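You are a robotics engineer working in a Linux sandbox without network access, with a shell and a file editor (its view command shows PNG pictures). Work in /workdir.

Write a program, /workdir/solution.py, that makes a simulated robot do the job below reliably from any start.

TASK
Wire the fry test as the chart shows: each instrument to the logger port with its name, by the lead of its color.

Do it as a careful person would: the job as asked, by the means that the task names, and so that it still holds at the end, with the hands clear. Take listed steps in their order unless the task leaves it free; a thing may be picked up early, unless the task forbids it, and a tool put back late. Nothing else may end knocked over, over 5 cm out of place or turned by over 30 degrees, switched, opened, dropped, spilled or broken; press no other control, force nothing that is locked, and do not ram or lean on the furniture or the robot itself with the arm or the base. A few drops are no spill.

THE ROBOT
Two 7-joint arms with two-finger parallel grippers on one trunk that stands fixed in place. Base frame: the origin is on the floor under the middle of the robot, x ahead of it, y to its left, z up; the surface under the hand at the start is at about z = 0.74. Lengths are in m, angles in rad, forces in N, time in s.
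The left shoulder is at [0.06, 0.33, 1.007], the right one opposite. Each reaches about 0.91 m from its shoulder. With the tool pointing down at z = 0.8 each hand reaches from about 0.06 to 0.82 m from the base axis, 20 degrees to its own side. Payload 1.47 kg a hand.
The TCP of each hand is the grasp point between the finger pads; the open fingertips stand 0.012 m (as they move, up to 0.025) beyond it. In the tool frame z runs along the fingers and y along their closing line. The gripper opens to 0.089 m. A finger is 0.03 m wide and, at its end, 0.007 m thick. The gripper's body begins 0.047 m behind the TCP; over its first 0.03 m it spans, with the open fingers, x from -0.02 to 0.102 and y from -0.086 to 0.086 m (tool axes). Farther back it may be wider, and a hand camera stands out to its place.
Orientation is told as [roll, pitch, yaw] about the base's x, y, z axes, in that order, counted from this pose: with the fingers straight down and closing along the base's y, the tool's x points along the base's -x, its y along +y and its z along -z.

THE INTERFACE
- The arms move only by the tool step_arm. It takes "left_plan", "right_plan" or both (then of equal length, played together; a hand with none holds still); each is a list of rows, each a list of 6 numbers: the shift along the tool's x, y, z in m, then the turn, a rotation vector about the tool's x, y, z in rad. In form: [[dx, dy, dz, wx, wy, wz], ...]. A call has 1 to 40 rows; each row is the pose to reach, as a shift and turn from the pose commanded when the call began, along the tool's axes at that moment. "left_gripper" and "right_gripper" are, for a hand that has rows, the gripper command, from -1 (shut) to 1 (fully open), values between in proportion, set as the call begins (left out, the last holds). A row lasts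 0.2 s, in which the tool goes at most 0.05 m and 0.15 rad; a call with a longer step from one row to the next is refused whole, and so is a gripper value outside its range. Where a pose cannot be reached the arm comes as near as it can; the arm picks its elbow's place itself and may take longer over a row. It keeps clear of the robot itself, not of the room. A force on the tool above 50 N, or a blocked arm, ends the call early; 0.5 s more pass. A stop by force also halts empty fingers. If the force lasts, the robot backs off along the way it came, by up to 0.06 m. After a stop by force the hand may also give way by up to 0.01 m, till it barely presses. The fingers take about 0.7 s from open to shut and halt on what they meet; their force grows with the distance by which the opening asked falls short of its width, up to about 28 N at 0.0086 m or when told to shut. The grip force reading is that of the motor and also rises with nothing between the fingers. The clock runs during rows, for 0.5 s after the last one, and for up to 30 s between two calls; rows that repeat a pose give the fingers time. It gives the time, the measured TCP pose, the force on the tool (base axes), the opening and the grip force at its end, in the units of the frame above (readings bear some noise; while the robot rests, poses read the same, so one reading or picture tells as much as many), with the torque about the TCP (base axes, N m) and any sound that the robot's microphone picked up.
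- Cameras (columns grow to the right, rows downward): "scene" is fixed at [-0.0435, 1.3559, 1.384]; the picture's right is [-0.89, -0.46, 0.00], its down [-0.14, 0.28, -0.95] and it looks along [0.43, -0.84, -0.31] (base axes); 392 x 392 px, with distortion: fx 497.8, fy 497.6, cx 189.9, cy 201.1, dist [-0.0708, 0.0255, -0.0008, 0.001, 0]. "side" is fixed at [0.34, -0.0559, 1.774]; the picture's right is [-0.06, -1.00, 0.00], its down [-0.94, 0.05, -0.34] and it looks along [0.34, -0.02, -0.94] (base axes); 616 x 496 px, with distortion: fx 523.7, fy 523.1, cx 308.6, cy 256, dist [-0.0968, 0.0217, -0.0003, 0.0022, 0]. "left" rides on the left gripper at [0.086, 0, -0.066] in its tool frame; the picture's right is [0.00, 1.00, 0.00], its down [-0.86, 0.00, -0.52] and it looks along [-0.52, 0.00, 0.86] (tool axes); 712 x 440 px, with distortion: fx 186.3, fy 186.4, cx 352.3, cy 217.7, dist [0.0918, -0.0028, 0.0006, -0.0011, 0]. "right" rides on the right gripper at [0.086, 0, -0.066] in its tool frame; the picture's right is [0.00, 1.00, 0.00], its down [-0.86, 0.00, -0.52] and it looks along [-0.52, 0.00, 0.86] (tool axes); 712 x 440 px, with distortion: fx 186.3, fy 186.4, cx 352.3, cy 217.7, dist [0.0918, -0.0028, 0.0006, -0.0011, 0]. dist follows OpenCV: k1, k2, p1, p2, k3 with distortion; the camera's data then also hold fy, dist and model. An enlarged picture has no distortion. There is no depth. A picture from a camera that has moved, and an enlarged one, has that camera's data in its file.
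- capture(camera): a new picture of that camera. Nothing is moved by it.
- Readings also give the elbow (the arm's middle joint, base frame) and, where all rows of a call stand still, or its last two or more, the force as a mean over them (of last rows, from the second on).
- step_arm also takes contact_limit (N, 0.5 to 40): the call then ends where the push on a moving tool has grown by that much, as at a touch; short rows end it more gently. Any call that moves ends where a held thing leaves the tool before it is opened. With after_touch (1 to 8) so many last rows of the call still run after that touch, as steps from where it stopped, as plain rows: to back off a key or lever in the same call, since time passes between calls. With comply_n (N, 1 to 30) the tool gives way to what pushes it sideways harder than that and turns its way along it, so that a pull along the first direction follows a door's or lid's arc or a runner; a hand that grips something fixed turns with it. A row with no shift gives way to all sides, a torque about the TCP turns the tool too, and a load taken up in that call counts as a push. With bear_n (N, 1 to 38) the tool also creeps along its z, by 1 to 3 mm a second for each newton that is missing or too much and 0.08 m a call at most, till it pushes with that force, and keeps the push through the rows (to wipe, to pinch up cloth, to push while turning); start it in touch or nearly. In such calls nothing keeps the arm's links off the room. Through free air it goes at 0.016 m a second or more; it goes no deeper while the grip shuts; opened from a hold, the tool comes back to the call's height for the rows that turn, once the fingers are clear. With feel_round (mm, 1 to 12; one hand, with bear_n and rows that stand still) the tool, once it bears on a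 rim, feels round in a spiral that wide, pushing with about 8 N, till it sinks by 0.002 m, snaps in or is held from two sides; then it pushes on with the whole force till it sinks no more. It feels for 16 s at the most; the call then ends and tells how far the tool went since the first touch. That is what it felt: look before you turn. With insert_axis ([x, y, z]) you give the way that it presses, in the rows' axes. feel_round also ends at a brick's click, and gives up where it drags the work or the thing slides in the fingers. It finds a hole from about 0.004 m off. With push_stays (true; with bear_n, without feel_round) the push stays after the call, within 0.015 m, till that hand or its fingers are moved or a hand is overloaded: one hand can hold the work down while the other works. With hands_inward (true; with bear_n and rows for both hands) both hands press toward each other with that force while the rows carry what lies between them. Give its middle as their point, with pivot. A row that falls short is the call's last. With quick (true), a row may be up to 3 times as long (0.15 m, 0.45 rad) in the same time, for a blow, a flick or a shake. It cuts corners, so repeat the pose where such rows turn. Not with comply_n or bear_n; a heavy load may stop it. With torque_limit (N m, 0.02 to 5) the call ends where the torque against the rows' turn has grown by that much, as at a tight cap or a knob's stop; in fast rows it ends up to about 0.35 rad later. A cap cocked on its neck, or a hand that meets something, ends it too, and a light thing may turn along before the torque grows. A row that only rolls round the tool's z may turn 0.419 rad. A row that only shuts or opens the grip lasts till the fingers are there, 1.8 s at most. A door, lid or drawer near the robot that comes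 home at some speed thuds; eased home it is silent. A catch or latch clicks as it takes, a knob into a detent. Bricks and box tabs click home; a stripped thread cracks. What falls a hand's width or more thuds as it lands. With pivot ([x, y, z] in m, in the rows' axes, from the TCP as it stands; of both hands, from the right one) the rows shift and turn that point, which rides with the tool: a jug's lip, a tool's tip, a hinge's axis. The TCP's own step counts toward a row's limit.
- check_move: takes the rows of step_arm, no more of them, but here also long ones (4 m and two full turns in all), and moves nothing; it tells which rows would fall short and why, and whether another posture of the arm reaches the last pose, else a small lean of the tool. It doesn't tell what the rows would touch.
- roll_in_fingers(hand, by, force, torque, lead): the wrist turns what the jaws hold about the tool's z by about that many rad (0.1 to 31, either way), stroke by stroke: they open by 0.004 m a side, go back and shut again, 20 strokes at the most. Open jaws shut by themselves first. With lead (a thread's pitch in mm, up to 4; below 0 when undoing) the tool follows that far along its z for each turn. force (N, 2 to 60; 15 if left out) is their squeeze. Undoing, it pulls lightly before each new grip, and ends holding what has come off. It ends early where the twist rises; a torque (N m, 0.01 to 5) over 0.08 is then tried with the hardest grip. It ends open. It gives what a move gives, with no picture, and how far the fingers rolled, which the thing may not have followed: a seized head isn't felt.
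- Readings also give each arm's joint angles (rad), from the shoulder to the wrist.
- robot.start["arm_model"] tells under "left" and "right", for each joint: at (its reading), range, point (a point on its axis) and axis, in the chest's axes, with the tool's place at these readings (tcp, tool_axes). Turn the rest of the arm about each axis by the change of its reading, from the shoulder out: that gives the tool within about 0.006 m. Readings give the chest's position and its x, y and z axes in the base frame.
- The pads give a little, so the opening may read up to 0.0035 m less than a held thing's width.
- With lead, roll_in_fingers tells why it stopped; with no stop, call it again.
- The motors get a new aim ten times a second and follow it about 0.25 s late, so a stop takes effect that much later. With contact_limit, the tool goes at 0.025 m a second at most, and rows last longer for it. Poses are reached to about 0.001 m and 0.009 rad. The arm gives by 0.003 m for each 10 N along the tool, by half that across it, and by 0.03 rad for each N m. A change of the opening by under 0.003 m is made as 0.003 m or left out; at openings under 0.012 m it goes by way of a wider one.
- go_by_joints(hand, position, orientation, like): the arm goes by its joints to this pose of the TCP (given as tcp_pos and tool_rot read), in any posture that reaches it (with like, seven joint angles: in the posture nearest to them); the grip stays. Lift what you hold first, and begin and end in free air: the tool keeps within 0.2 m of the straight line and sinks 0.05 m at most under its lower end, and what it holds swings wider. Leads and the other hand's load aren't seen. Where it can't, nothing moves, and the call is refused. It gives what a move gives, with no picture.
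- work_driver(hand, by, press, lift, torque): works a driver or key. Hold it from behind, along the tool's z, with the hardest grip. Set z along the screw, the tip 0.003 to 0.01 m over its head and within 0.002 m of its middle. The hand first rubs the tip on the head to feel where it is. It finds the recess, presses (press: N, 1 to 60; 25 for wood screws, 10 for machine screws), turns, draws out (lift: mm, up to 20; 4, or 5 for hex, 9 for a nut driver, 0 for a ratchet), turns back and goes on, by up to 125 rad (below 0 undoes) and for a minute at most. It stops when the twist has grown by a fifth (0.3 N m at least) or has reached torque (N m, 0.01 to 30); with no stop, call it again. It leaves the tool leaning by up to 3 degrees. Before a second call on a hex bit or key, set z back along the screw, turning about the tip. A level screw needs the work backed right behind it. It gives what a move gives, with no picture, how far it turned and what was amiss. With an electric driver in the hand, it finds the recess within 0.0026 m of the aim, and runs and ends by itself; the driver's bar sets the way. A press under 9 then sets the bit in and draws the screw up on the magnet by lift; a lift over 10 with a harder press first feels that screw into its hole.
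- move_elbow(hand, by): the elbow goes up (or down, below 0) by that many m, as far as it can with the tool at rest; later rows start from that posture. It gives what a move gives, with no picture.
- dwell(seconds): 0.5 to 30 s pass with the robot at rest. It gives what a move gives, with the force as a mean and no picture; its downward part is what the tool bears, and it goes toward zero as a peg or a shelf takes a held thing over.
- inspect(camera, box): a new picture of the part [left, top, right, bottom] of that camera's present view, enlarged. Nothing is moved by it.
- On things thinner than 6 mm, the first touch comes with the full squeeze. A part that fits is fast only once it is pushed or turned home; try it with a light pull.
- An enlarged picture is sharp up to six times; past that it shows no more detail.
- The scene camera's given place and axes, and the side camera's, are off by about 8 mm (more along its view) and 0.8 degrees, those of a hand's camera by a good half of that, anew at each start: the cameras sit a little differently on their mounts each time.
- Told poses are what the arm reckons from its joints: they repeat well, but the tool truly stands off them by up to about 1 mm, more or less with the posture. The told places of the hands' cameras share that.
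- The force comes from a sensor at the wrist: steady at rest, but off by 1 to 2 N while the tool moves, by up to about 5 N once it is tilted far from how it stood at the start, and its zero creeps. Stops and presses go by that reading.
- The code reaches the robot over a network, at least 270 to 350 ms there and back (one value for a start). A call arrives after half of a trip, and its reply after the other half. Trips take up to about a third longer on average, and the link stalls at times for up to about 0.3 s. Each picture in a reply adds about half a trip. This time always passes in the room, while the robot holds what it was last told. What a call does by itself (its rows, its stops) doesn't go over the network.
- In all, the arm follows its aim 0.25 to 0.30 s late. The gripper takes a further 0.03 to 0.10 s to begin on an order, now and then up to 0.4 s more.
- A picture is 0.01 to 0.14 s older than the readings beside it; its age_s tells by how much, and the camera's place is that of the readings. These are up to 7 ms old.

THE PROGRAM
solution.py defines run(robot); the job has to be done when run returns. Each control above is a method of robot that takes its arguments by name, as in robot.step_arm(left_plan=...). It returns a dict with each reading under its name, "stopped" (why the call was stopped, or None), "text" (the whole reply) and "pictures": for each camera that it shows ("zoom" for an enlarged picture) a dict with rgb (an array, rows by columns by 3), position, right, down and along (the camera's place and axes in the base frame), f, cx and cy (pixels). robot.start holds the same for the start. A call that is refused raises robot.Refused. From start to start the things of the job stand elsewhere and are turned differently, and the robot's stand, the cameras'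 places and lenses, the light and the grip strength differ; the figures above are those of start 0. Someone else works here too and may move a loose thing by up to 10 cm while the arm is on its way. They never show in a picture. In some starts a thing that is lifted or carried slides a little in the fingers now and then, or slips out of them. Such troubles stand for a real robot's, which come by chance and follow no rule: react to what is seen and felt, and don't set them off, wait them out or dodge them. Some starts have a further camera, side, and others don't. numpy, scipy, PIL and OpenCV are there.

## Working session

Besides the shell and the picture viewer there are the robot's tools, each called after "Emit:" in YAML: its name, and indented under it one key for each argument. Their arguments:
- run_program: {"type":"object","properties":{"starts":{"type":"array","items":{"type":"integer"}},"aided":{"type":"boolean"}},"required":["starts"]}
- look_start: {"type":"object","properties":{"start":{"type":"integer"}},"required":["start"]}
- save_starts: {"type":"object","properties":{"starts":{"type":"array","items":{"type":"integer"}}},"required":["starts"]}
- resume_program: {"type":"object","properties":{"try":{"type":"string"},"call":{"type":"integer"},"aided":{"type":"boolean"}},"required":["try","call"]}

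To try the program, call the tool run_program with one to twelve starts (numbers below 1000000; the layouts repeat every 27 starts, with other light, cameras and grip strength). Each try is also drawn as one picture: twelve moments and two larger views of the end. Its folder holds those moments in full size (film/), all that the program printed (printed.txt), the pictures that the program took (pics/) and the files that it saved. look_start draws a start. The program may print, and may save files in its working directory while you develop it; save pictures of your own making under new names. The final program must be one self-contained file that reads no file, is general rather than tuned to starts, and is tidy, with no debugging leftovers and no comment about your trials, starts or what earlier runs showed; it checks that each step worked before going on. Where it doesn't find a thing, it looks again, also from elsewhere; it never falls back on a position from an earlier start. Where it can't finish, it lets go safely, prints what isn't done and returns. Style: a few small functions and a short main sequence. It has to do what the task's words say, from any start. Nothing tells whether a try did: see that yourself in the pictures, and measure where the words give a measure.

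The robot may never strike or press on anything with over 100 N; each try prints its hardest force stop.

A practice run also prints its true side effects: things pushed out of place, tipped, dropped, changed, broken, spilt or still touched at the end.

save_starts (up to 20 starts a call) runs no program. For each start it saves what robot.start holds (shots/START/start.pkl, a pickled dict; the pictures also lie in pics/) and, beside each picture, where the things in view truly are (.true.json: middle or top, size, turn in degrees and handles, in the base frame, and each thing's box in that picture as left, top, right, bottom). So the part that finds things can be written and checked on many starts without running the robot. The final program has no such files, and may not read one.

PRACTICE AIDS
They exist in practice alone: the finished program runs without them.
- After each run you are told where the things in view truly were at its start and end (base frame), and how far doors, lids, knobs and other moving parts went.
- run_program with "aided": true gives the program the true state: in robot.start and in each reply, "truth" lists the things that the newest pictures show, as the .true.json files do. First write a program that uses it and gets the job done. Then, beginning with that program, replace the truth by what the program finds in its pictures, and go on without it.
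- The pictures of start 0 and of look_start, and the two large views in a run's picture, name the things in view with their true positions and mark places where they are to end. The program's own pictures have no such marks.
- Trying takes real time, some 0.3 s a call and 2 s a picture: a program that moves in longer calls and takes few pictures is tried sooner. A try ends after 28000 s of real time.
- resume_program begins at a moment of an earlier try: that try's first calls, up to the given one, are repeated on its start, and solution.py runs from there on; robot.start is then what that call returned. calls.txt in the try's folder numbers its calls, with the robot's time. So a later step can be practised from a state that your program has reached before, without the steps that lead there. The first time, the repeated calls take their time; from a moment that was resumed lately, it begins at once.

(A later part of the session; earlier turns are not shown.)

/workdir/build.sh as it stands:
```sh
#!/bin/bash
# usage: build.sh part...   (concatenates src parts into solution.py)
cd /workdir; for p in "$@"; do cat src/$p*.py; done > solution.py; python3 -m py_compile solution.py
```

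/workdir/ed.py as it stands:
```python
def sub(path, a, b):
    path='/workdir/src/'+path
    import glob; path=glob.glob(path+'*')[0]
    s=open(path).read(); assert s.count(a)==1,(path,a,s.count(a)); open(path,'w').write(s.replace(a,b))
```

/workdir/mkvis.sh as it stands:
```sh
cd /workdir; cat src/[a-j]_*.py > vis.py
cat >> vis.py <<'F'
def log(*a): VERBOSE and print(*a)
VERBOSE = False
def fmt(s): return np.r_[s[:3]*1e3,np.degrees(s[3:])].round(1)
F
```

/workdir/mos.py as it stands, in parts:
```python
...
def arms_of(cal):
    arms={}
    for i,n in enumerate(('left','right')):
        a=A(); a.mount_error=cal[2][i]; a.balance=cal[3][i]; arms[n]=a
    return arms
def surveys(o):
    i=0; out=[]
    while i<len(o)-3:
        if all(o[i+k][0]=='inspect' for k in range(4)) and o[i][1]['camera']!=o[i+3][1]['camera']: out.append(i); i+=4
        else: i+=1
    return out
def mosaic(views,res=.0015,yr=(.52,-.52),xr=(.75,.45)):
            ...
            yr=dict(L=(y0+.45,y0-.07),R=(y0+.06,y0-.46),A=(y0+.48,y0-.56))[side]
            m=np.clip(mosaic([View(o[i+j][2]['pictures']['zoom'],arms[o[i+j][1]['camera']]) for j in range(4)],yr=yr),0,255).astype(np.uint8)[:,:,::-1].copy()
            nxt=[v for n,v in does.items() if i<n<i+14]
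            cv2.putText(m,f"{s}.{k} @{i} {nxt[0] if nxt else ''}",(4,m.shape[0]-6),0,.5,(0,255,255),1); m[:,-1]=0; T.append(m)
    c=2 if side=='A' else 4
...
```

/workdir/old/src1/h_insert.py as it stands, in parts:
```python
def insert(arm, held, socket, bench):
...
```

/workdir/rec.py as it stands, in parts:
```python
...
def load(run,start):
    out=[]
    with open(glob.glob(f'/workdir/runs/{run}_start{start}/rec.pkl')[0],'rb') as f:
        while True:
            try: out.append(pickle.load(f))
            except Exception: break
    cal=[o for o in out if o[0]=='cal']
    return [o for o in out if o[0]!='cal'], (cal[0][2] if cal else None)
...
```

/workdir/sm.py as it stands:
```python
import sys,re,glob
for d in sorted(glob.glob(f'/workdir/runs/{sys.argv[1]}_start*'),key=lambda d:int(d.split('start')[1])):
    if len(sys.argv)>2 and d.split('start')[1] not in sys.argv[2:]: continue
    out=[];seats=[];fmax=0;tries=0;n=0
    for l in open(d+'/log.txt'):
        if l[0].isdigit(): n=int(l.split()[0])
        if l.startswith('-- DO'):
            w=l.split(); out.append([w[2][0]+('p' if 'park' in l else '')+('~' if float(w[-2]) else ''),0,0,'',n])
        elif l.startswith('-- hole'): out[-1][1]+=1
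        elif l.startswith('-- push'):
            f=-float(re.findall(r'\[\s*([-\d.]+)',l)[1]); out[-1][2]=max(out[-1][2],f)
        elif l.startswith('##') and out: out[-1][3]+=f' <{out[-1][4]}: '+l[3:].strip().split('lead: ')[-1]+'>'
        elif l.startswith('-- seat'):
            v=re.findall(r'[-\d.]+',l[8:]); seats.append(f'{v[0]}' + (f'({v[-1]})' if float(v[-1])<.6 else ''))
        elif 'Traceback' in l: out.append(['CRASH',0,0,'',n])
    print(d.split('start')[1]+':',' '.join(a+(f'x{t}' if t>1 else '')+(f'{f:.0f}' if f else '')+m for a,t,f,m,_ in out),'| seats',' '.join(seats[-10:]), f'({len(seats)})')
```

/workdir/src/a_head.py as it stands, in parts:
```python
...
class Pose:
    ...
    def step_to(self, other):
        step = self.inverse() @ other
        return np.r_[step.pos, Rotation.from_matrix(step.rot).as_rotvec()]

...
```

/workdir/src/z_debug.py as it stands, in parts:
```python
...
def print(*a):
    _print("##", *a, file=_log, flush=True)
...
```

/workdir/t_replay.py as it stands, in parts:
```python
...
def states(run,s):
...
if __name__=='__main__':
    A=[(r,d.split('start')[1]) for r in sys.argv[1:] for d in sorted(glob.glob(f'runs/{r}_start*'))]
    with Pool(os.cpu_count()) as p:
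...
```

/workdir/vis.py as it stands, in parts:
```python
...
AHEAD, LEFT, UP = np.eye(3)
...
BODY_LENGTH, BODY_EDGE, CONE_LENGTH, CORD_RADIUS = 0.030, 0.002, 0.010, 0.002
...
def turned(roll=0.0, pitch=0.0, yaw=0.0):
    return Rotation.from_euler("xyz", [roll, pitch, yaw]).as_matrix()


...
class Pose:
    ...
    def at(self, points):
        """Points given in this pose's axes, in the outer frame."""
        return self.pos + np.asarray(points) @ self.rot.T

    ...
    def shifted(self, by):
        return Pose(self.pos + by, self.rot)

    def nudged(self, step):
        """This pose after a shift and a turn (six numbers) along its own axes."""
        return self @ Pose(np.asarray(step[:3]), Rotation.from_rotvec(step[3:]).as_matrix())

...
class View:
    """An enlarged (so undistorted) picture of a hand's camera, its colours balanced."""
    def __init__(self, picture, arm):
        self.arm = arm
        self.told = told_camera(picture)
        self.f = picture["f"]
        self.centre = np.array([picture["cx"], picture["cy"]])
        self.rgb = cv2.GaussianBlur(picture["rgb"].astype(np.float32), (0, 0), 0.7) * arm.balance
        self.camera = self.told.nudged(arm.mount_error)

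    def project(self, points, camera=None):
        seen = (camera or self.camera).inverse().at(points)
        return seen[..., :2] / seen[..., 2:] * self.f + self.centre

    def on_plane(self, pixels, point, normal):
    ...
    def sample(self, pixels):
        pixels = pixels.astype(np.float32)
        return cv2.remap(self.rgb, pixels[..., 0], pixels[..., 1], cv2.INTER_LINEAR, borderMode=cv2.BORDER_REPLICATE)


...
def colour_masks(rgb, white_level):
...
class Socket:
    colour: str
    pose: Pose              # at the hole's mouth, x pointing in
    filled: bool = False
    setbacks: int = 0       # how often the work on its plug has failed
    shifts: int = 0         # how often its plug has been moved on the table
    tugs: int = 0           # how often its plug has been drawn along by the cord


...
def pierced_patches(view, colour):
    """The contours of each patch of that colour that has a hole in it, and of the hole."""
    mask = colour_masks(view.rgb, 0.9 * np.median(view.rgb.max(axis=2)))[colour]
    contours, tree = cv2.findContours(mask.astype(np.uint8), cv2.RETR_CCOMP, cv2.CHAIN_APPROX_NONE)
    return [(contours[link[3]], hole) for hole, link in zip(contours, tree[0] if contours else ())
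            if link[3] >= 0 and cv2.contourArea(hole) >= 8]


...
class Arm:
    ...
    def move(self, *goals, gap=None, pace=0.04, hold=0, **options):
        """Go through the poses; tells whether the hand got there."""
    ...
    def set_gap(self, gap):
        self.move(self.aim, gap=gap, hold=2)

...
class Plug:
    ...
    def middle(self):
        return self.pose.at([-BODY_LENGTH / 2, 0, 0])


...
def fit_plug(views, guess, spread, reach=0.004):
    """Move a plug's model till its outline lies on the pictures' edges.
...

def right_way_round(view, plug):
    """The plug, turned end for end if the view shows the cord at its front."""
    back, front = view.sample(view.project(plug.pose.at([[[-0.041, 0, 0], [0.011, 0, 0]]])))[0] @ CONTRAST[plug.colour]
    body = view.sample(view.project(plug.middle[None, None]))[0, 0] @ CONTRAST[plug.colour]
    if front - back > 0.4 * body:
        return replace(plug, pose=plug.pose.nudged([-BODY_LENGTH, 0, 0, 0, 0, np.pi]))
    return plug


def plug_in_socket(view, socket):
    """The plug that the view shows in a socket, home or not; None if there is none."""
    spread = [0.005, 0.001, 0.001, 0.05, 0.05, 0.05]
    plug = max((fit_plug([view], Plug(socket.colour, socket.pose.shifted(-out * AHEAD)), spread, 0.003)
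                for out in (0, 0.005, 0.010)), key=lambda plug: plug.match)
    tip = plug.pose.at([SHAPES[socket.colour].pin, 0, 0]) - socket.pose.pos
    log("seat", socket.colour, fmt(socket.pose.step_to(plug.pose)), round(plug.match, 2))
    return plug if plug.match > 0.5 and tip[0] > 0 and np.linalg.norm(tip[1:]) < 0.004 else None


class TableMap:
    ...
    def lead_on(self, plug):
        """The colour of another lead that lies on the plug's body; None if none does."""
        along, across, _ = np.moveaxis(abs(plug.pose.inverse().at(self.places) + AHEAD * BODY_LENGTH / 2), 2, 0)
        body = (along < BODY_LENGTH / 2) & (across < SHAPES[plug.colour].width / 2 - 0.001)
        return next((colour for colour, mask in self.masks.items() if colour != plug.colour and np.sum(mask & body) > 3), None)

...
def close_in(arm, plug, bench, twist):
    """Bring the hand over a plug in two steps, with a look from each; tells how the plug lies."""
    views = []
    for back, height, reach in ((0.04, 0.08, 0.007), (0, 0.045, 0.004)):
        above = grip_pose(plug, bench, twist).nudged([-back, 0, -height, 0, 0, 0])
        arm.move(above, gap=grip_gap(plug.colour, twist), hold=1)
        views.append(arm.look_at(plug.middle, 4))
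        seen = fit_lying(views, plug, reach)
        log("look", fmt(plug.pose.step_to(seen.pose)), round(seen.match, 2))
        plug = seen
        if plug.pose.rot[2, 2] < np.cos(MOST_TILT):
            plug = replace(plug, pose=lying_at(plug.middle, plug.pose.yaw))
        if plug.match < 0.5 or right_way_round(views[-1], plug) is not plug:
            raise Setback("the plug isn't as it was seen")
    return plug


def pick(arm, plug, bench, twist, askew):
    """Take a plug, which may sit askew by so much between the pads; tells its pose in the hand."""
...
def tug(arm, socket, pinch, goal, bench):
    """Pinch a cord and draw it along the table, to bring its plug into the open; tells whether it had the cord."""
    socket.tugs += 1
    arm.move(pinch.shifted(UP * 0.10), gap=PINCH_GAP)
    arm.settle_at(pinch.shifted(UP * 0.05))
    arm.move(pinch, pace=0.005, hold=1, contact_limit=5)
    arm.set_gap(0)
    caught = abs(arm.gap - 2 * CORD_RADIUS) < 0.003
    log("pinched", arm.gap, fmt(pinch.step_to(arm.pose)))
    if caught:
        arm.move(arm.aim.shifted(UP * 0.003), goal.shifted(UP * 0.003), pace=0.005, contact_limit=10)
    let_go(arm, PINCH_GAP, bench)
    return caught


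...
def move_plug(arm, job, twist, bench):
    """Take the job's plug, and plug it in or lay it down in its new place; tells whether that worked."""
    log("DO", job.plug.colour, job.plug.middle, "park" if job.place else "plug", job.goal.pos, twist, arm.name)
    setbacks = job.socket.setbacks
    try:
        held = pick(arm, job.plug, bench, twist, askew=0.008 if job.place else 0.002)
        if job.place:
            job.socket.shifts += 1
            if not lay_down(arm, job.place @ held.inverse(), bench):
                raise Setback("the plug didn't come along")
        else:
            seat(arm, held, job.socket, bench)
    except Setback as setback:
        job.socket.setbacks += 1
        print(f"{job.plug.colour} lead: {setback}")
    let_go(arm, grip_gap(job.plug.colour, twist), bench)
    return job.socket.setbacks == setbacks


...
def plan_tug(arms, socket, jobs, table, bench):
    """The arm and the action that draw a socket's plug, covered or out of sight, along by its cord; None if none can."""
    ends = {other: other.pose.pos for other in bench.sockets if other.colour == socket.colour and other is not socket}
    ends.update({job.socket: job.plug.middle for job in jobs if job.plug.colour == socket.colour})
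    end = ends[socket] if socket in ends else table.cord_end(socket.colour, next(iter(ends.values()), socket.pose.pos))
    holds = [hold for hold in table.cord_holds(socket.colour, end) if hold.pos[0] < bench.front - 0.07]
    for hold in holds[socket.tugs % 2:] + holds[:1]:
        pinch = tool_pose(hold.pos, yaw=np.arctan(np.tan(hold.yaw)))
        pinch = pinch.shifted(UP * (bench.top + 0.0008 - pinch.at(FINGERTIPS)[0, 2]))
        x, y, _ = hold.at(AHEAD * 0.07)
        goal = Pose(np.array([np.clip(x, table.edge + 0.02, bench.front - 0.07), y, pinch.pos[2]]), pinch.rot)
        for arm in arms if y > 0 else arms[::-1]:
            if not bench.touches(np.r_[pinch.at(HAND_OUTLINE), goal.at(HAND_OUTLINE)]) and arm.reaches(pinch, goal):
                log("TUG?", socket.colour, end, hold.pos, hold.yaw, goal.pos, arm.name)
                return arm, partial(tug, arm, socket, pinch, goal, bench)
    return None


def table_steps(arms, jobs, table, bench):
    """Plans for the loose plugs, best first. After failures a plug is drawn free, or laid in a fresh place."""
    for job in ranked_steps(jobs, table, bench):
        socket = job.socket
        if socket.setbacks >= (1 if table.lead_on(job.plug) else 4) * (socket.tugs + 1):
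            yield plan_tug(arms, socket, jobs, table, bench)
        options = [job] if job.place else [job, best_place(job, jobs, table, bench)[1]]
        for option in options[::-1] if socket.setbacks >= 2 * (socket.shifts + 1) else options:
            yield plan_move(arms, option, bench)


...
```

View /workdir/runs/018_start3312/film.png

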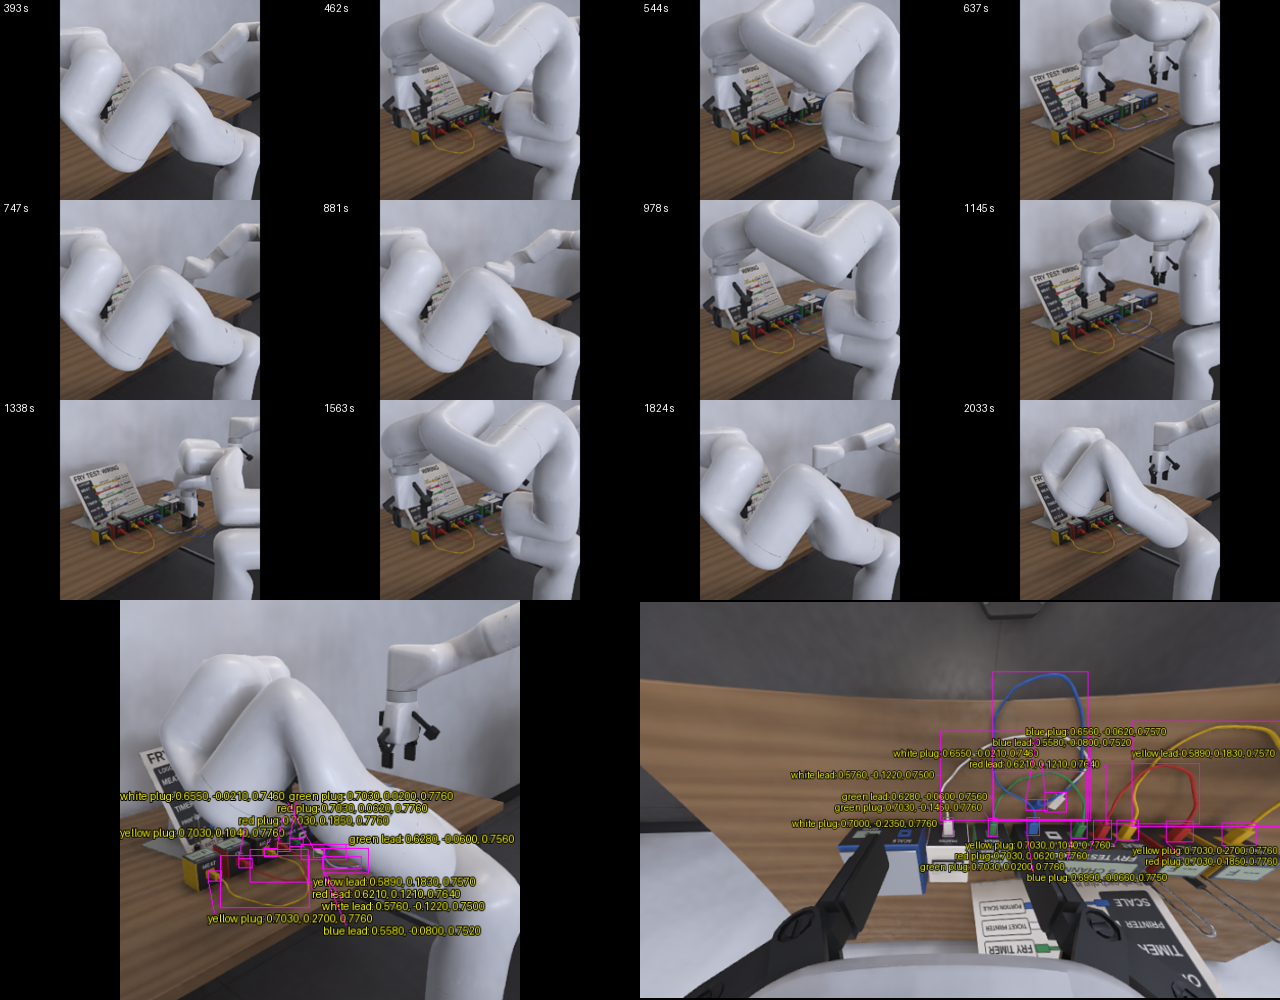

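```bash
cd /workdir && grep -E "^(-- (DO|TUG|pinched|loose)|##)" runs/018_start3312/log.txt | tail -n +36 | cut -c1-130 | head -50; cat > /tmp/m.py <<'E'
import sys; sys.path.insert(0,'/workdir')
from mos import *
run,s=sys.argv[1:3]; ks=[int(k) for k in sys.argv[3].split(',')]; y1,y2=map(float,sys.argv[4:6])
o,cal=load(run,s); arms=arms_of(cal); S=surveys(o); print(len(S)); T=[]
for k in ks:
    i=S[k]; m=np.clip(mosaic([View(o[i+j][2]['pictures']['zoom'],arms[o[i+j][1]['camera']]) for j in range(4)],res=.001,yr=(y1,y2),xr=(.75,.46)),0,255).astype(np.uint8)[:,:,::-1].copy()
    cv2.putText(m,f"{k} @{i}",(4,m.shape[0]-6),0,.5,(0,255,255),1); T.append(m)
while len(T)%4: T.append(T[0]*0)
cv2.imwrite('/workdir/v/a.png',np.vstack([np.hstack(T[i:i+4]) for i in range(0,len(T),4)]))
E
cp /tmp/m.py mos2.py; python3 mos2.py 018 3312 0,1,2,9,10,11,-6,-1 0.1 -0.26
```

```text
-- loose [('w', 0.672, -0.009, -36), ('b', 0.695, -0.048, 17)]
-- DO white [ 0.6722 -0.0092  0.7466] park [ 0.655  -0.0221  0.7463] 0.0 right
## white lead: something is in the fingers' way
-- loose [('w', 0.672, -0.009, 143), ('b', 0.7, -0.039, -74)]
-- TUG? white [ 0.6723 -0.009   0.7465] [ 0.558  -0.038   0.7468] -1.7739266365621362 [ 0.5438 -0.1066  0.767 ] left
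-- pinched 0.0023 [-0.2 -0.2  0.   0.2  0.1  0. ]
-- loose [('w', 0.654, -0.024, -15), ('b', 0.693, -0.045, -50)]
-- DO white [ 0.6543 -0.0241  0.7469] park [ 0.655  -0.0217  0.7463] 0.0 right
-- loose [('w', 0.637, -0.022, -24), ('b', 0.683, -0.043, -51)]
-- DO blue [ 0.6827 -0.0427  0.747 ] park [0.635  0.0256 0.7463] 0.24 left
## blue lead: something is in the fingers' way
-- loose [('w', 0.636, -0.022, -22), ('b', 0.682, -0.044, -45)]
-- DO blue [ 0.6818 -0.0436  0.7475] park [ 0.635  -0.0589  0.7463] 0.12 right
## blue lead: something is in the fingers' way
-- loose [('w', 0.637, -0.022, -22), ('b', 0.681, -0.04, -52)]
-- DO white [ 0.6366 -0.0224  0.7468] park [ 0.635  -0.0341  0.7463] 0.0 right
## white lead: the plug isn't as it was seen
-- loose [('w', 0.636, -0.023, -24), ('b', 0.683, -0.042, -56)]
-- DO blue [ 0.6827 -0.0416  0.7468] park [0.635  0.025  0.7463] 0.6 left
## blue lead: something is in the fingers' way
-- loose [('w', 0.636, -0.022, -23), ('b', 0.682, -0.043, -51)]
-- DO white [ 0.6364 -0.0218  0.7462] park [ 0.655  -0.0201  0.7463] 0.0 right
## white lead: the plug isn't as it was seen
-- loose [('w', 0.636, -0.022, -21), ('b', 0.682, -0.044, -45)]
-- TUG? blue [ 0.6818 -0.0437  0.7475] [ 0.5912 -0.1433  0.7468] -2.873937412897465 [ 0.533  -0.1618  0.767 ] right
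-- pinched 0.0029 [ 0.3 -0.2  0.1 -0.1 -0.1 -0.1]
-- loose [('w', 0.637, -0.022, -24), ('b', 0.682, -0.043, -52)]
-- DO blue [ 0.6825 -0.0428  0.7469] park [0.635  0.0259 0.7463] 0.24 left
## blue lead: something is in the fingers' way
-- loose [('w', 0.636, -0.022, -23), ('b', 0.681, -0.043, -45)]
-- DO blue [ 0.6815 -0.0431  0.7473] park [ 0.635  -0.0587  0.7463] 0.12 right
## blue lead: something is in the fingers' way
-- loose [('w', 0.641, -0.024, -24), ('b', 0.68, -0.039, -54)]
-- DO white [ 0.6405 -0.0243  0.7468] park [ 0.635  -0.034   0.7463] 0.0 right
## white lead: the plug isn't as it was seen
-- loose [('w', 0.636, -0.022, -24), ('b', 0.683, -0.042, -57)]
-- DO white [ 0.6364 -0.0222  0.7466] park [ 0.655  -0.0202  0.7463] 0.0 right
## white lead: the plug isn't as it was seen
-- loose [('w', 0.637, -0.022, -23), ('b', 0.683, -0.043, -51)]
-- DO blue [ 0.6826 -0.043   0.747 ] park [0.635  0.0255 0.7463] 0.24 left
## blue lead: something is in the fingers' way
-- loose [('w', 0.636, -0.022, -23), ('b', 0.682, -0.044, -45)]
-- DO blue [ 0.6821 -0.0436  0.7474] park [ 0.635  -0.0591  0.7463] 0.12 right
## blue lead: something is in the fingers' way
-- loose [('w', 0.636, -0.022, -23), ('b', 0.681, -0.041, -51)]
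-- DO white [ 0.6365 -0.0225  0.7468] park [ 0.635  -0.0336  0.7463] 0.0 right
## white lead: the plug isn't as it was seen
-- loose [('w', 0.637, -0.022, -23), ('b', 0.683, -0.042, -57)]
-- DO white [ 0.6365 -0.0224  0.7467] park [ 0.655  -0.0206  0.7463] 0.0 right
## white lead: the plug isn't as it was seen
35
```

View /workdir/v/a.png

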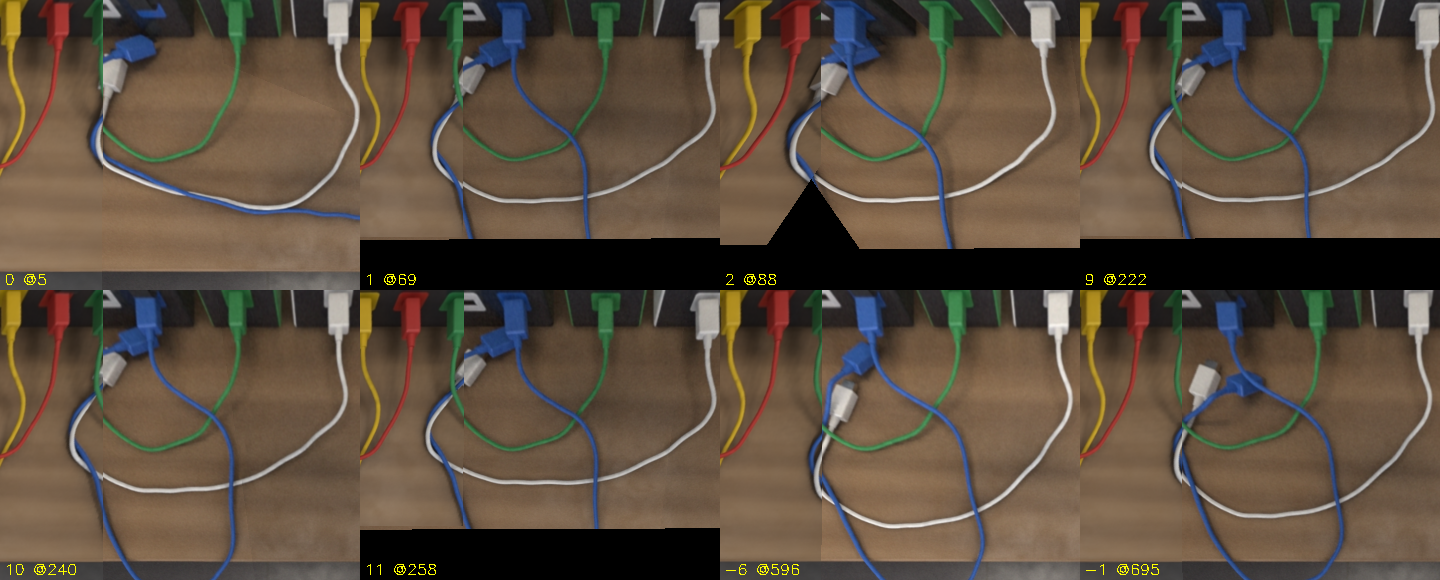

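```bash
cd /workdir && grep -n -B6 "isn't as it was" runs/018_start3312/log.txt | grep -E "look|inspect" | cut -c1-100 | head -12; cat rec.py | head -30
```

```text
518-386 None inspect camera=right {'4.08 times; it has an f, cx and cy of its own': ''}
519--- look [-0.1  0.6  0.6  0.2 -1.   0.2] 0.91
521-388 None inspect camera=right {'4.06 times; it has an f, cx and cy of its own': ''}
522--- look [ 0.2 -0.1 -0.7 -0.5  0.7 -0. ] 0.87
567-422 None inspect camera=right {'4.08 times; it has an f, cx and cy of its own': ''}
568--- look [ 0.4  0.4  0.7  4.7 -0.5  1.5] 0.96
570-424 None inspect camera=right {'4.06 times; it has an f, cx and cy of its own': ''}
571--- look [-0.2  0.   0.1 -1.   1.2 -0.2] 0.91
666-497 None inspect camera=right {'4.08 times; it has an f, cx and cy of its own': ''}
667--- look [-4.5  1.4  0.2  0.7  0.6  1.8] 0.89
669-499 None inspect camera=right {'4.06 times; it has an f, cx and cy of its own': ''}
670--- look [ 0.3 -0.1 -0.5  0.2 -0.1 -0.1] 0.87
import pickle,glob,cv2,numpy as np,sys
def load(run,start):
    out=[]
    with open(glob.glob(f'/workdir/runs/{run}_start{start}/rec.pkl')[0],'rb') as f:
        while True:
            try: out.append(pickle.load(f))
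            except Exception: break
    cal=[o for o in out if o[0]=='cal']
    return [o for o in out if o[0]!='cal'], (cal[0][2] if cal else None)
def sheet(ims,cols=3,w=534,name='v/a.png'):
    h=w*440//712
    T=[]
    for tag,im in ims:
        im=cv2.resize(np.ascontiguousarray(np.clip(im,0,255).astype(np.uint8)[:,:,::-1]),(w,h),interpolation=cv2.INTER_AREA); cv2.putText(im,str(tag),(4,18),0,.6,(0,255,255),2); T.append(im)
    while len(T)%cols: T.append(T[0]*0)
    cv2.imwrite('/workdir/'+name,np.vstack([np.hstack(T[i:i+cols]) for i in range(0,len(T),cols)]))
if __name__=='__main__':
    ims=[]
    for spec in sys.argv[2:]:
        s,idx=spec.split(':'); o,_=load(sys.argv[1],s)
        for part in idx.split(','):
            a,b=(part.split('-')*2)[:2]
            ims+=[(f'{s}:{i}',list(o[i][2]['pictures'].values())[0]['rgb']) for i in range(int(a),int(b)+1) if o[i][0] in('inspect','capture')]
    sheet(ims,cols=3 if len(ims)>4 else 2,w=480 if len(ims)>4 else 712)
```

```bash
cd /workdir && python3 rec.py 018 3312:386-388
```

```text
(no output)
```

View /workdir/v/a.png

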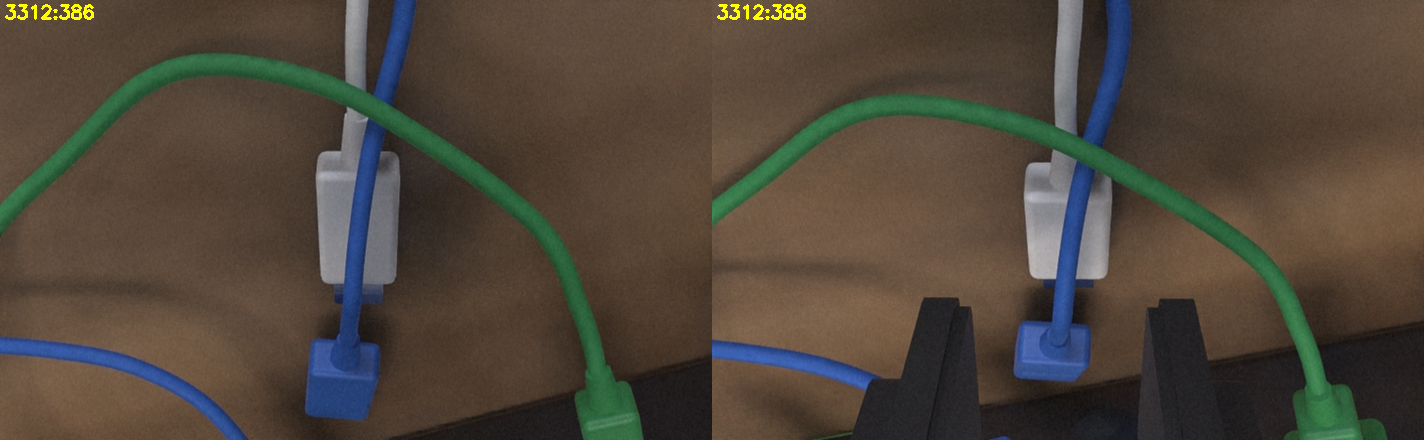

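```bash
cd /workdir && python3 - <<'E'
from ed import sub
s=open('src/e_plugs.py').read()
a=s.index('def right_way_round('); b=s.index('def plug_in_socket(')
s=s[:a]+'''def end_for_end(view, plug):
    """Whether the view shows the cord at what was taken for the plug's front."""
    beyond = np.linspace(0.011, 0.019, 5)
    ends = plug.pose.at(np.array([beyond, -BODY_LENGTH - beyond])[..., None] * AHEAD)
    front, back = colour_masks(view.sample(view.project(ends)), view.white_level)[plug.colour].sum(axis=1)
    return front > back + 1


'''+s[b:]
open('src/e_plugs.py','w').write(s)
sub('g_','right_way_round(views[-1], plug) is not plug','end_for_end(views[-1], plug)')
sub('b_','''        self.camera = self.told.nudged(arm.mount_error)
''','''        self.camera = self.told.nudged(arm.mount_error)

    @property
    def white_level(self):
        return 0.9 * np.median(self.rgb.max(axis=2))
''')
sub('c_','colour_masks(view.rgb, 0.9 * np.median(view.rgb.max(axis=2)))[colour]','colour_masks(view.rgb, view.white_level)[colour]')
sub('c_','''    tugs: int = 0           # how often its plug has been drawn along by the cord
''','''    misses: int = 0         # how often the fingers have failed to get its plug where it lies now
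''')
sub('g_','''    socket.tugs += 1
''','''    socket.misses = max(socket.misses - 1, 0)
''')
sub('g_','''        arm.move(arm.aim.shifted(UP * 0.003), goal.shifted(UP * 0.003), pace=0.005, contact_limit=10)
    let_go''','''        arm.move(arm.aim.shifted(UP * 0.007), goal.shifted(UP * 0.007), pace=0.005, contact_limit=6)
    else:
        socket.setbacks += 1
    let_go''')
sub('j_','''    try:
        held = pick(arm, job.plug, bench, twist, askew=0.008 if job.place else 0.002)
''','''    try:
        job.socket.misses += 1
        held = pick(arm, job.plug, bench, twist, askew=0.008 if job.place else 0.002)
        job.socket.misses = 0
''')
sub('j_','''    for hold in holds[socket.tugs % 2:] + holds[:1]:''','''    for hold in holds[socket.setbacks % 3 // 2:] + holds[:1]:''')
sub('j_','''        x, y, _ = hold.at(AHEAD * 0.07)
        goal = Pose(np.array([np.clip(x, table.edge + 0.02, bench.front - 0.07), y, pinch.pos[2]]), pinch.rot)
        for arm in arms if y > 0 else arms[::-1]:
''','''        goals = [pinch.shifted(turned(yaw=hold.yaw + aside) @ AHEAD * 0.08) for aside in np.linspace(-2, 2, 21)]
        goal = max(goals, key=lambda goal: np.linalg.norm(goal.pos - end) * (table.edge + 0.01 < goal.pos[0] < bench.front - 0.07))
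        for arm in arms if goal.pos[1] > 0 else arms[::-1]:
''')
sub('j_','''        if socket.setbacks >= (1 if table.lead_on(job.plug) else 4) * (socket.tugs + 1):''','''        if socket.misses >= (1 if table.lead_on(job.plug) else 2):''')
E
sh mkvis.sh
cat > t_efe.py <<'E'
import vis,sys,pickle,glob
from vis import *
from t_replay import states
from rec import load
from mos import arms_of
from multiprocessing import Pool
def work(a):
    res=[]; o,cal=load(*a); arms=arms_of(cal)
    for st in states(*a):
        k,table,jobs,bench,d=pickle.loads(st)
        if not jobs or not d: continue
        n,c,park,y,gy,ok=d[0]
        plug=min((j for j in jobs if j.plug.colour==c),key=lambda j:abs(j.plug.middle[1]-y)).plug
        views=[]
        for i in [i for i in range(n,n+7) if o[i][0]=='inspect'][:2]:
            views.append(View(o[i][2]['pictures']['zoom'],arms[o[i][1]['camera']]))
            plug=fit_plug(views,plug,[0.01, 0.01, 0.001, 0.04, 0.015, 0.3],.006)
            flip=replace(plug,pose=plug.pose.nudged([-BODY_LENGTH,0,0,0,0,np.pi]))
            res.append((a[1],k,c,len(views),bool(end_for_end(views[-1],plug)),bool(end_for_end(views[-1],flip))))
    return res
if __name__=='__main__':
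    A=[(r,d.split('start')[1]) for r in sys.argv[1:] for d in sorted(glob.glob(f'runs/{r}_start*'))]
    with Pool(2) as p: R=sum(p.map(work,A),[])
    print(len(R),'false flips',[r[:4] for r in R if r[4]],'missed flips',[r[:4] for r in R if not r[5]])
E
timeout 570 python3 t_efe.py 014 015
```

```text
590 false flips [] missed flips [('0', 10, 'red', 1)]
```

```bash
cd /workdir && cat > src/x_fault.py <<'E'


# ================================================================== development only: drops plugs on purpose
_carry, _push = carry, push_home
_rng = np.random.default_rng(); _drops = []
def _drop(arm, what):
    _drops.append(what); print("FAULT", what)
    arm.set_gap(arm.gap + 0.008); arm.set_gap(0)
def carry(arm, goal, bench):
    if len(_drops) < 3 and _rng.random() < 0.2:
        share = _rng.choice([0.3, 0.7, 1.0])
        _carry(arm, arm.aim.nudged(arm.aim.step_to(goal) * share), bench)
        _drop(arm, f"drop at {share}")
        return False
    return _carry(arm, goal, bench)
def push_home(arm, held, socket):
    if len(_drops) < 3 and _rng.random() < 0.08:
        _drop(arm, "drop at socket")
    return _push(arm, held, socket)
E
python3 - <<'E'
s=open('/workdir/sm.py').read()
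s=s.replace("        elif l.startswith('-- hole')","        elif l.startswith('-- pinched'): out.append(['TUG'+l.split()[2][3:],0,0,'',n])\n        elif l.startswith('-- hole')")
s=s.replace("l[3:].strip().split('lead: ')[-1]+'>'","l[3:].strip().split('lead: ')[-1].replace('the plug ','').replace('something is in the ','')[:22]+'>'")
open('/workdir/sm.py','w').write(s)
E
./build.sh a_ b_ c_ d_ e_ f_ g_ h_ i_ j_ x_ z_ && python3 -c "
print([n for n in (1080,1084,1088,1098,1091,1100,1103,1105)], [n%27 for n in (1080,1084,1088,1098,1091,1100,1103,1105)])"
```

```text
[1080, 1084, 1088, 1098, 1091, 1100, 1103, 1105] [0, 4, 8, 18, 11, 20, 23, 25]
```

Emit:
run_program:
  starts: [1080,1084,1088,1098,1091,1100,1103,1105]

```text
start 1080: the program ran to its end; ended at 982 s after 537 calls; force stops 0; side effects: none; picture: runs/019_start1080/film.png
truly, at the start (base frame, m): yellow lead middle [0.542, 0.11, 0.744]; yellow plug middle [0.665, 0.235, 0.747], turned -106.0 degrees; yellow plug middle [0.577, -0.062, 0.747], turned -106.0 degrees; red lead middle [0.596, 0.222, 0.743]; red plug middle [0.682, 0.309, 0.746], turned -109.0 degrees; red plug middle [0.612, 0.101, 0.746], turned -109.0 degrees; green lead middle [0.588, -0.235, 0.743]; green plug middle [0.651, -0.125, 0.746], turned -95.0 degrees; green plug middle [0.631, -0.354, 0.746], turned -95.0 degrees; white lead middle [0.566, -0.24, 0.743]; white plug middle [0.65, -0.081, 0.745], turned -92.0 degrees; white plug middle [0.641, -0.403, 0.745], turned -92.0 degrees; blue lead middle [0.506, -0.214, 0.741]; blue plug middle [0.652, -0.031, 0.745], turned -102.0 degrees; blue plug middle [0.568, -0.441, 0.745], turned -102.0 degrees
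truly, at the end (base frame, m): yellow lead middle [0.589, 0.133, 0.757]; yellow plug middle [0.703, 0.22, 0.776], turned -90.0 degrees; yellow plug middle [0.703, 0.054, 0.776], turned -89.0 degrees; red lead middle [0.623, 0.072, 0.759]; red plug middle [0.703, 0.135, 0.776], turned -90.0 degrees; red plug middle [0.703, 0.012, 0.776], turned -89.0 degrees; green lead middle [0.624, -0.111, 0.767]; green plug middle [0.703, -0.03, 0.776], turned -91.0 degrees; green plug middle [0.703, -0.195, 0.776], turned -90.0 degrees; white lead middle [0.591, -0.177, 0.757]; white plug middle [0.7, -0.072, 0.776], turned -90.0 degrees; white plug middle [0.7, -0.285, 0.776], turned -90.0 degrees; blue lead middle [0.555, -0.24, 0.753]; blue plug middle [0.7, -0.114, 0.776], turned -90.0 degrees; blue plug middle [0.7, -0.375, 0.776], turned -90.0 degrees

start 1084: the program ran to its end; ended at 1141 s after 608 calls; force stops 0; side effects: none; picture: runs/019_start1084/film.png
truly, at the start (base frame, m): yellow lead middle [0.581, 0.27, 0.745]; yellow plug middle [0.705, 0.415, 0.746], turned -105.0 degrees; yellow plug middle [0.626, 0.115, 0.746], turned -105.0 degrees; red lead middle [0.556, 0.277, 0.743]; red plug middle [0.617, 0.383, 0.746], turned -94.0 degrees; red plug middle [0.602, 0.164, 0.746], turned -94.0 degrees; green lead middle [0.561, -0.157, 0.743]; green plug middle [0.61, -0.04, 0.746], turned -88.0 degrees; green plug middle [0.62, -0.27, 0.746], turned -88.0 degrees; white lead middle [0.524, -0.149, 0.744]; white plug middle [0.633, 0.004, 0.745], turned -93.0 degrees; white plug middle [0.568, -0.311, 0.746], turned -94.0 degrees; blue lead middle [0.525, -0.167, 0.743]; blue plug middle [0.607, 0.05, 0.745], turned -83.0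 degrees; blue plug middle [0.654, -0.365, 0.745], turned -84.0 degrees
truly, at the end (base frame, m): yellow lead middle [0.601, 0.196, 0.758]; yellow plug middle [0.703, 0.32, 0.776], turned -90.0 degrees; yellow plug middle [0.703, 0.154, 0.776], turned -90.0 degrees; red lead middle [0.641, 0.195, 0.764]; red plug middle [0.703, 0.235, 0.776], turned -90.0 degrees; red plug middle [0.703, 0.112, 0.776], turned -89.0 degrees; green lead middle [0.624, -0.011, 0.766]; green plug middle [0.703, 0.07, 0.776], turned -91.0 degrees; green plug middle [0.703, -0.095, 0.776], turned -90.0 degrees; white lead middle [0.591, -0.082, 0.756]; white plug middle [0.7, 0.028, 0.776], turned -90.0 degrees; white plug middle [0.7, -0.185, 0.776], turned -90.0 degrees; blue lead middle [0.557, -0.149, 0.753]; blue plug middle [0.7, -0.014, 0.776], turned -90.0 degrees; blue plug middle [0.7, -0.275, 0.776], turned -89.0 degrees

start 1088: the program ran to its end; ended at 948 s after 509 calls; force stops 0; side effects: none; picture: runs/019_start1088/film.png
truly, at the start (base frame, m): yellow lead middle [0.568, 0.328, 0.743]; yellow plug middle [0.661, 0.477, 0.746], turned -94.0 degrees; yellow plug middle [0.64, 0.167, 0.746], turned -94.0 degrees; red lead middle [0.523, 0.262, 0.744]; red plug middle [0.616, 0.341, 0.747], turned -113.0 degrees; red plug middle [0.529, 0.14, 0.746], turned -113.0 degrees; green lead middle [0.607, -0.106, 0.743]; green plug middle [0.651, 0.013, 0.746], turned -85.0 degrees; green plug middle [0.67, -0.216, 0.746], turned -85.0 degrees; white lead middle [0.55, -0.116, 0.743]; white plug middle [0.592, 0.058, 0.746], turned -77.0 degrees; white plug middle [0.663, -0.256, 0.745], turned -77.0 degrees; blue lead middle [0.565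, -0.11, 0.744]; blue plug middle [0.674, 0.054, 0.745], turned -91.0 degrees; blue plug middle [0.666, -0.364, 0.745], turned -91.0 degrees
truly, at the end (base frame, m): yellow lead middle [0.589, 0.283, 0.757]; yellow plug middle [0.703, 0.37, 0.776], turned -90.0 degrees; yellow plug middle [0.703, 0.204, 0.776], turned -90.0 degrees; red lead middle [0.624, 0.22, 0.773]; red plug middle [0.703, 0.285, 0.776], turned -90.0 degrees; red plug middle [0.703, 0.162, 0.776], turned -89.0 degrees; green lead middle [0.623, 0.04, 0.767]; green plug middle [0.703, 0.12, 0.776], turned -91.0 degrees; green plug middle [0.702, -0.045, 0.776], turned -89.0 degrees; white lead middle [0.589, -0.029, 0.757]; white plug middle [0.7, 0.078, 0.776], turned -90.0 degrees; white plug middle [0.7, -0.135, 0.776], turned -89.0 degrees; blue lead middle [0.563, -0.071, 0.754]; blue plug middle [0.7, 0.036, 0.776], turned -90.0 degrees; blue plug middle [0.7, -0.225, 0.776], turned -90.0 degrees

start 1098: the program ran to its end; ended at 1720 s after 981 calls; force stops 0; side effects: none; picture: runs/019_start1098/film.png
truly, at the start (base frame, m): yellow lead middle [0.579, 0.208, 0.743]; yellow plug middle [0.675, 0.36, 0.746], turned -88.0 degrees; yellow plug middle [0.657, 0.05, 0.746], turned -93.0 degrees; red lead middle [0.569, 0.167, 0.744]; red plug middle [0.664, 0.238, 0.746], turned -120.0 degrees; red plug middle [0.575, 0.046, 0.746], turned -112.0 degrees; green lead middle [0.609, -0.196, 0.743]; green plug middle [0.654, -0.078, 0.746], turned -85.0 degrees; green plug middle [0.672, -0.307, 0.746], turned -85.0 degrees; white lead middle [0.537, -0.211, 0.743]; white plug middle [0.59, -0.04, 0.746], turned -80.0 degrees; white plug middle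 [0.642, -0.356, 0.745], turned -80.0 degrees; blue lead middle [0.542, -0.229, 0.743]; blue plug middle [0.664, -0.013, 0.745], turned -88.0 degrees; blue plug middle [0.637, -0.43, 0.745], turned -90.0 degrees
truly, at the end (base frame, m): yellow lead middle [0.589, 0.183, 0.757]; yellow plug middle [0.703, 0.27, 0.776], turned -90.0 degrees; yellow plug middle [0.703, 0.104, 0.776], turned -90.0 degrees; red lead middle [0.621, 0.122, 0.764]; red plug middle [0.703, 0.185, 0.776], turned -90.0 degrees; red plug middle [0.703, 0.062, 0.776], turned -90.0 degrees; green lead middle [0.625, -0.061, 0.764]; green plug middle [0.703, 0.02, 0.776], turned -91.0 degrees; green plug middle [0.703, -0.145, 0.776], turned -89.0 degrees; white lead middle [0.599, -0.143, 0.756]; white plug middle [0.7, -0.021, 0.776], turned -92.0 degrees; white plug middle [0.7, -0.236, 0.776], turned -86.0 degrees; blue lead middle [0.6, -0.183, 0.753]; blue plug middle [0.7, -0.064, 0.776], turned -90.0 degrees; blue plug middle [0.7, -0.326, 0.776], turned -87.0 degrees

start 1091: the program ran to its end; ended at 980 s after 535 calls; force stops 0; side effects: none; picture: runs/019_start1091/film.png
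truly, at the start (base frame, m): yellow lead middle [0.485, 0.238, 0.737]; yellow plug middle [0.559, 0.398, 0.746], turned -86.0 degrees; yellow plug middle [0.576, 0.088, 0.746], turned -87.0 degrees; red lead middle [0.635, 0.377, 0.743]; red plug middle [0.717, 0.467, 0.746], turned -106.0 degrees; red plug middle [0.656, 0.256, 0.746], turned -106.0 degrees; green lead middle [0.577, -0.115, 0.743]; green plug middle [0.62, 0.005, 0.746], turned -85.0 degrees; green plug middle [0.64, -0.225, 0.746], turned -85.0 degrees; white lead middle [0.569, -0.126, 0.743]; white plug middle [0.622, 0.046, 0.745], turned -81.0 degrees; white plug middle [0.673, -0.272, 0.745], turned -81.0 degrees; blue lead middle [0.461, -0.067, 0.704]; blue plug middle [0.567, 0.127, 0.748], turned -92.0 degrees; blue plug middle [0.543, -0.289, 0.746], turned -104.0 degrees
truly, at the end (base frame, m): yellow lead middle [0.589, 0.284, 0.758]; yellow plug middle [0.703, 0.37, 0.777], turned -90.0 degrees; yellow plug middle [0.703, 0.204, 0.776], turned -90.0 degrees; red lead middle [0.623, 0.221, 0.759]; red plug middle [0.703, 0.285, 0.776], turned -90.0 degrees; red plug middle [0.703, 0.162, 0.776], turned -89.0 degrees; green lead middle [0.624, 0.039, 0.764]; green plug middle [0.703, 0.12, 0.776], turned -91.0 degrees; green plug middle [0.703, -0.045, 0.776], turned -90.0 degrees; white lead middle [0.591, -0.029, 0.756]; white plug middle [0.7, 0.078, 0.776], turned -90.0 degrees; white plug middle [0.7, -0.135, 0.776], turned -90.0 degrees; blue lead middle [0.556, -0.088, 0.754]; blue plug middle [0.7, 0.036, 0.776], turned -91.0 degrees; blue plug middle [0.7, -0.225, 0.776], turned -90.0 degrees

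start 1100: the program ran to its end; ended at 929 s after 511 calls; force stops 0; side effects: none; picture: runs/019_start1100/film.png
truly, at the start (base frame, m): yellow lead middle [0.547, 0.276, 0.743]; yellow plug middle [0.63, 0.431, 0.746], turned -90.0 degrees; yellow plug middle [0.628, 0.121, 0.746], turned -90.0 degrees; red lead middle [0.616, 0.278, 0.743]; red plug middle [0.674, 0.385, 0.746], turned -93.0 degrees; red plug middle [0.664, 0.166, 0.746], turned -93.0 degrees; green lead middle [0.592, -0.155, 0.743]; green plug middle [0.656, -0.045, 0.746], turned -95.0 degrees; green plug middle [0.636, -0.274, 0.746], turned -95.0 degrees; white lead middle [0.558, -0.159, 0.743]; white plug middle [0.636, 0.003, 0.745], turned -89.0 degrees; white plug middle [0.639, -0.319, 0.745], turned -89.0 degrees; blue lead middle [0.493, -0.157, 0.733]; blue plug middle [0.588, 0.057, 0.745], turned -87.0 degrees; blue plug middle [0.613, -0.36, 0.745], turned -87.0 degrees
truly, at the end (base frame, m): yellow lead middle [0.589, 0.235, 0.756]; yellow plug middle [0.703, 0.32, 0.776], turned -90.0 degrees; yellow plug middle [0.703, 0.154, 0.776], turned -90.0 degrees; red lead middle [0.621, 0.171, 0.764]; red plug middle [0.703, 0.235, 0.776], turned -91.0 degrees; red plug middle [0.703, 0.112, 0.776], turned -89.0 degrees; green lead middle [0.624, -0.01, 0.766]; green plug middle [0.703, 0.07, 0.776], turned -90.0 degrees; green plug middle [0.703, -0.095, 0.776], turned -90.0 degrees; white lead middle [0.592, -0.079, 0.756]; white plug middle [0.7, 0.028, 0.776], turned -90.0 degrees; white plug middle [0.7, -0.185, 0.776], turned -89.0 degrees; blue lead middle [0.556, -0.151, 0.753]; blue plug middle [0.7, -0.014, 0.776], turned -90.0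 degrees; blue plug middle [0.7, -0.275, 0.776], turned -91.0 degrees

start 1103: the program ran to its end; ended at 941 s after 515 calls; force stops 0; side effects: none; picture: runs/019_start1103/film.png
truly, at the start (base frame, m): yellow lead middle [0.531, 0.119, 0.743]; yellow plug middle [0.614, 0.274, 0.746], turned -90.0 degrees; yellow plug middle [0.612, -0.036, 0.746], turned -90.0 degrees; red lead middle [0.634, 0.15, 0.743]; red plug middle [0.709, 0.246, 0.746], turned -102.0 degrees; red plug middle [0.663, 0.031, 0.746], turned -102.0 degrees; green lead middle [0.575, -0.285, 0.743]; green plug middle [0.649, -0.182, 0.746], turned -100.0 degrees; green plug middle [0.608, -0.408, 0.746], turned -100.0 degrees; white lead middle [0.551, -0.283, 0.743]; white plug middle [0.66, -0.14, 0.745], turned -101.0 degrees; white plug middle [0.598, -0.456, 0.745], turned -101.0 degrees; blue lead middle [0.493, -0.294, 0.735]; blue plug middle [0.619, -0.095, 0.745], turned -95.0 degrees; blue plug middle [0.583, -0.511, 0.745], turned -95.0 degrees
truly, at the end (base frame, m): yellow lead middle [0.589, 0.086, 0.756]; yellow plug middle [0.703, 0.17, 0.776], turned -90.0 degrees; yellow plug middle [0.703, 0.004, 0.776], turned -90.0 degrees; red lead middle [0.621, 0.021, 0.764]; red plug middle [0.703, 0.085, 0.776], turned -91.0 degrees; red plug middle [0.703, -0.038, 0.776], turned -89.0 degrees; green lead middle [0.624, -0.161, 0.767]; green plug middle [0.703, -0.08, 0.776], turned -91.0 degrees; green plug middle [0.703, -0.245, 0.776], turned -90.0 degrees; white lead middle [0.591, -0.228, 0.757]; white plug middle [0.7, -0.122, 0.776], turned -90.0 degrees; white plug middle [0.7, -0.335, 0.776], turned -90.0 degrees; blue lead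 middle [0.555, -0.295, 0.753]; blue plug middle [0.7, -0.164, 0.776], turned -90.0 degrees; blue plug middle [0.7, -0.425, 0.776], turned -90.0 degrees

start 1105: the program ran to its end; ended at 1012 s after 537 calls; force stops 0; side effects: none; picture: runs/019_start1105/film.png
truly, at the start (base frame, m): yellow lead middle [0.545, 0.204, 0.743]; yellow plug middle [0.601, 0.371, 0.746], turned -81.0 degrees; yellow plug middle [0.652, 0.065, 0.746], turned -81.0 degrees; red lead middle [0.615, 0.28, 0.743]; red plug middle [0.686, 0.379, 0.746], turned -100.0 degrees; red plug middle [0.65, 0.162, 0.746], turned -100.0 degrees; green lead middle [0.568, -0.142, 0.744]; green plug middle [0.586, -0.015, 0.746], turned -73.0 degrees; green plug middle [0.648, -0.252, 0.746], turned -90.0 degrees; white lead middle [0.555, -0.181, 0.743]; white plug middle [0.662, -0.037, 0.745], turned -101.0 degrees; white plug middle [0.595, -0.352, 0.745], turned -101.0 degrees; blue lead middle [0.515, -0.182, 0.743]; blue plug middle [0.626, 0.025, 0.745], turned -91.0 degrees; blue plug middle [0.618, -0.393, 0.745], turned -91.0 degrees
truly, at the end (base frame, m): yellow lead middle [0.589, 0.185, 0.757]; yellow plug middle [0.703, 0.27, 0.776], turned -90.0 degrees; yellow plug middle [0.703, 0.104, 0.776], turned -90.0 degrees; red lead middle [0.621, 0.121, 0.764]; red plug middle [0.703, 0.185, 0.776], turned -91.0 degrees; red plug middle [0.703, 0.062, 0.776], turned -89.0 degrees; green lead middle [0.625, -0.061, 0.764]; green plug middle [0.703, 0.02, 0.776], turned -91.0 degrees; green plug middle [0.703, -0.145, 0.776], turned -89.0 degrees; white lead middle [0.591, -0.128, 0.756]; white plug middle [0.7, -0.022, 0.776], turned -90.0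 degrees; white plug middle [0.7, -0.235, 0.776], turned -91.0 degrees; blue lead middle [0.555, -0.199, 0.753]; blue plug middle [0.7, -0.064, 0.776], turned -90.0 degrees; blue plug middle [0.7, -0.325, 0.776], turned -90.0 degrees
```

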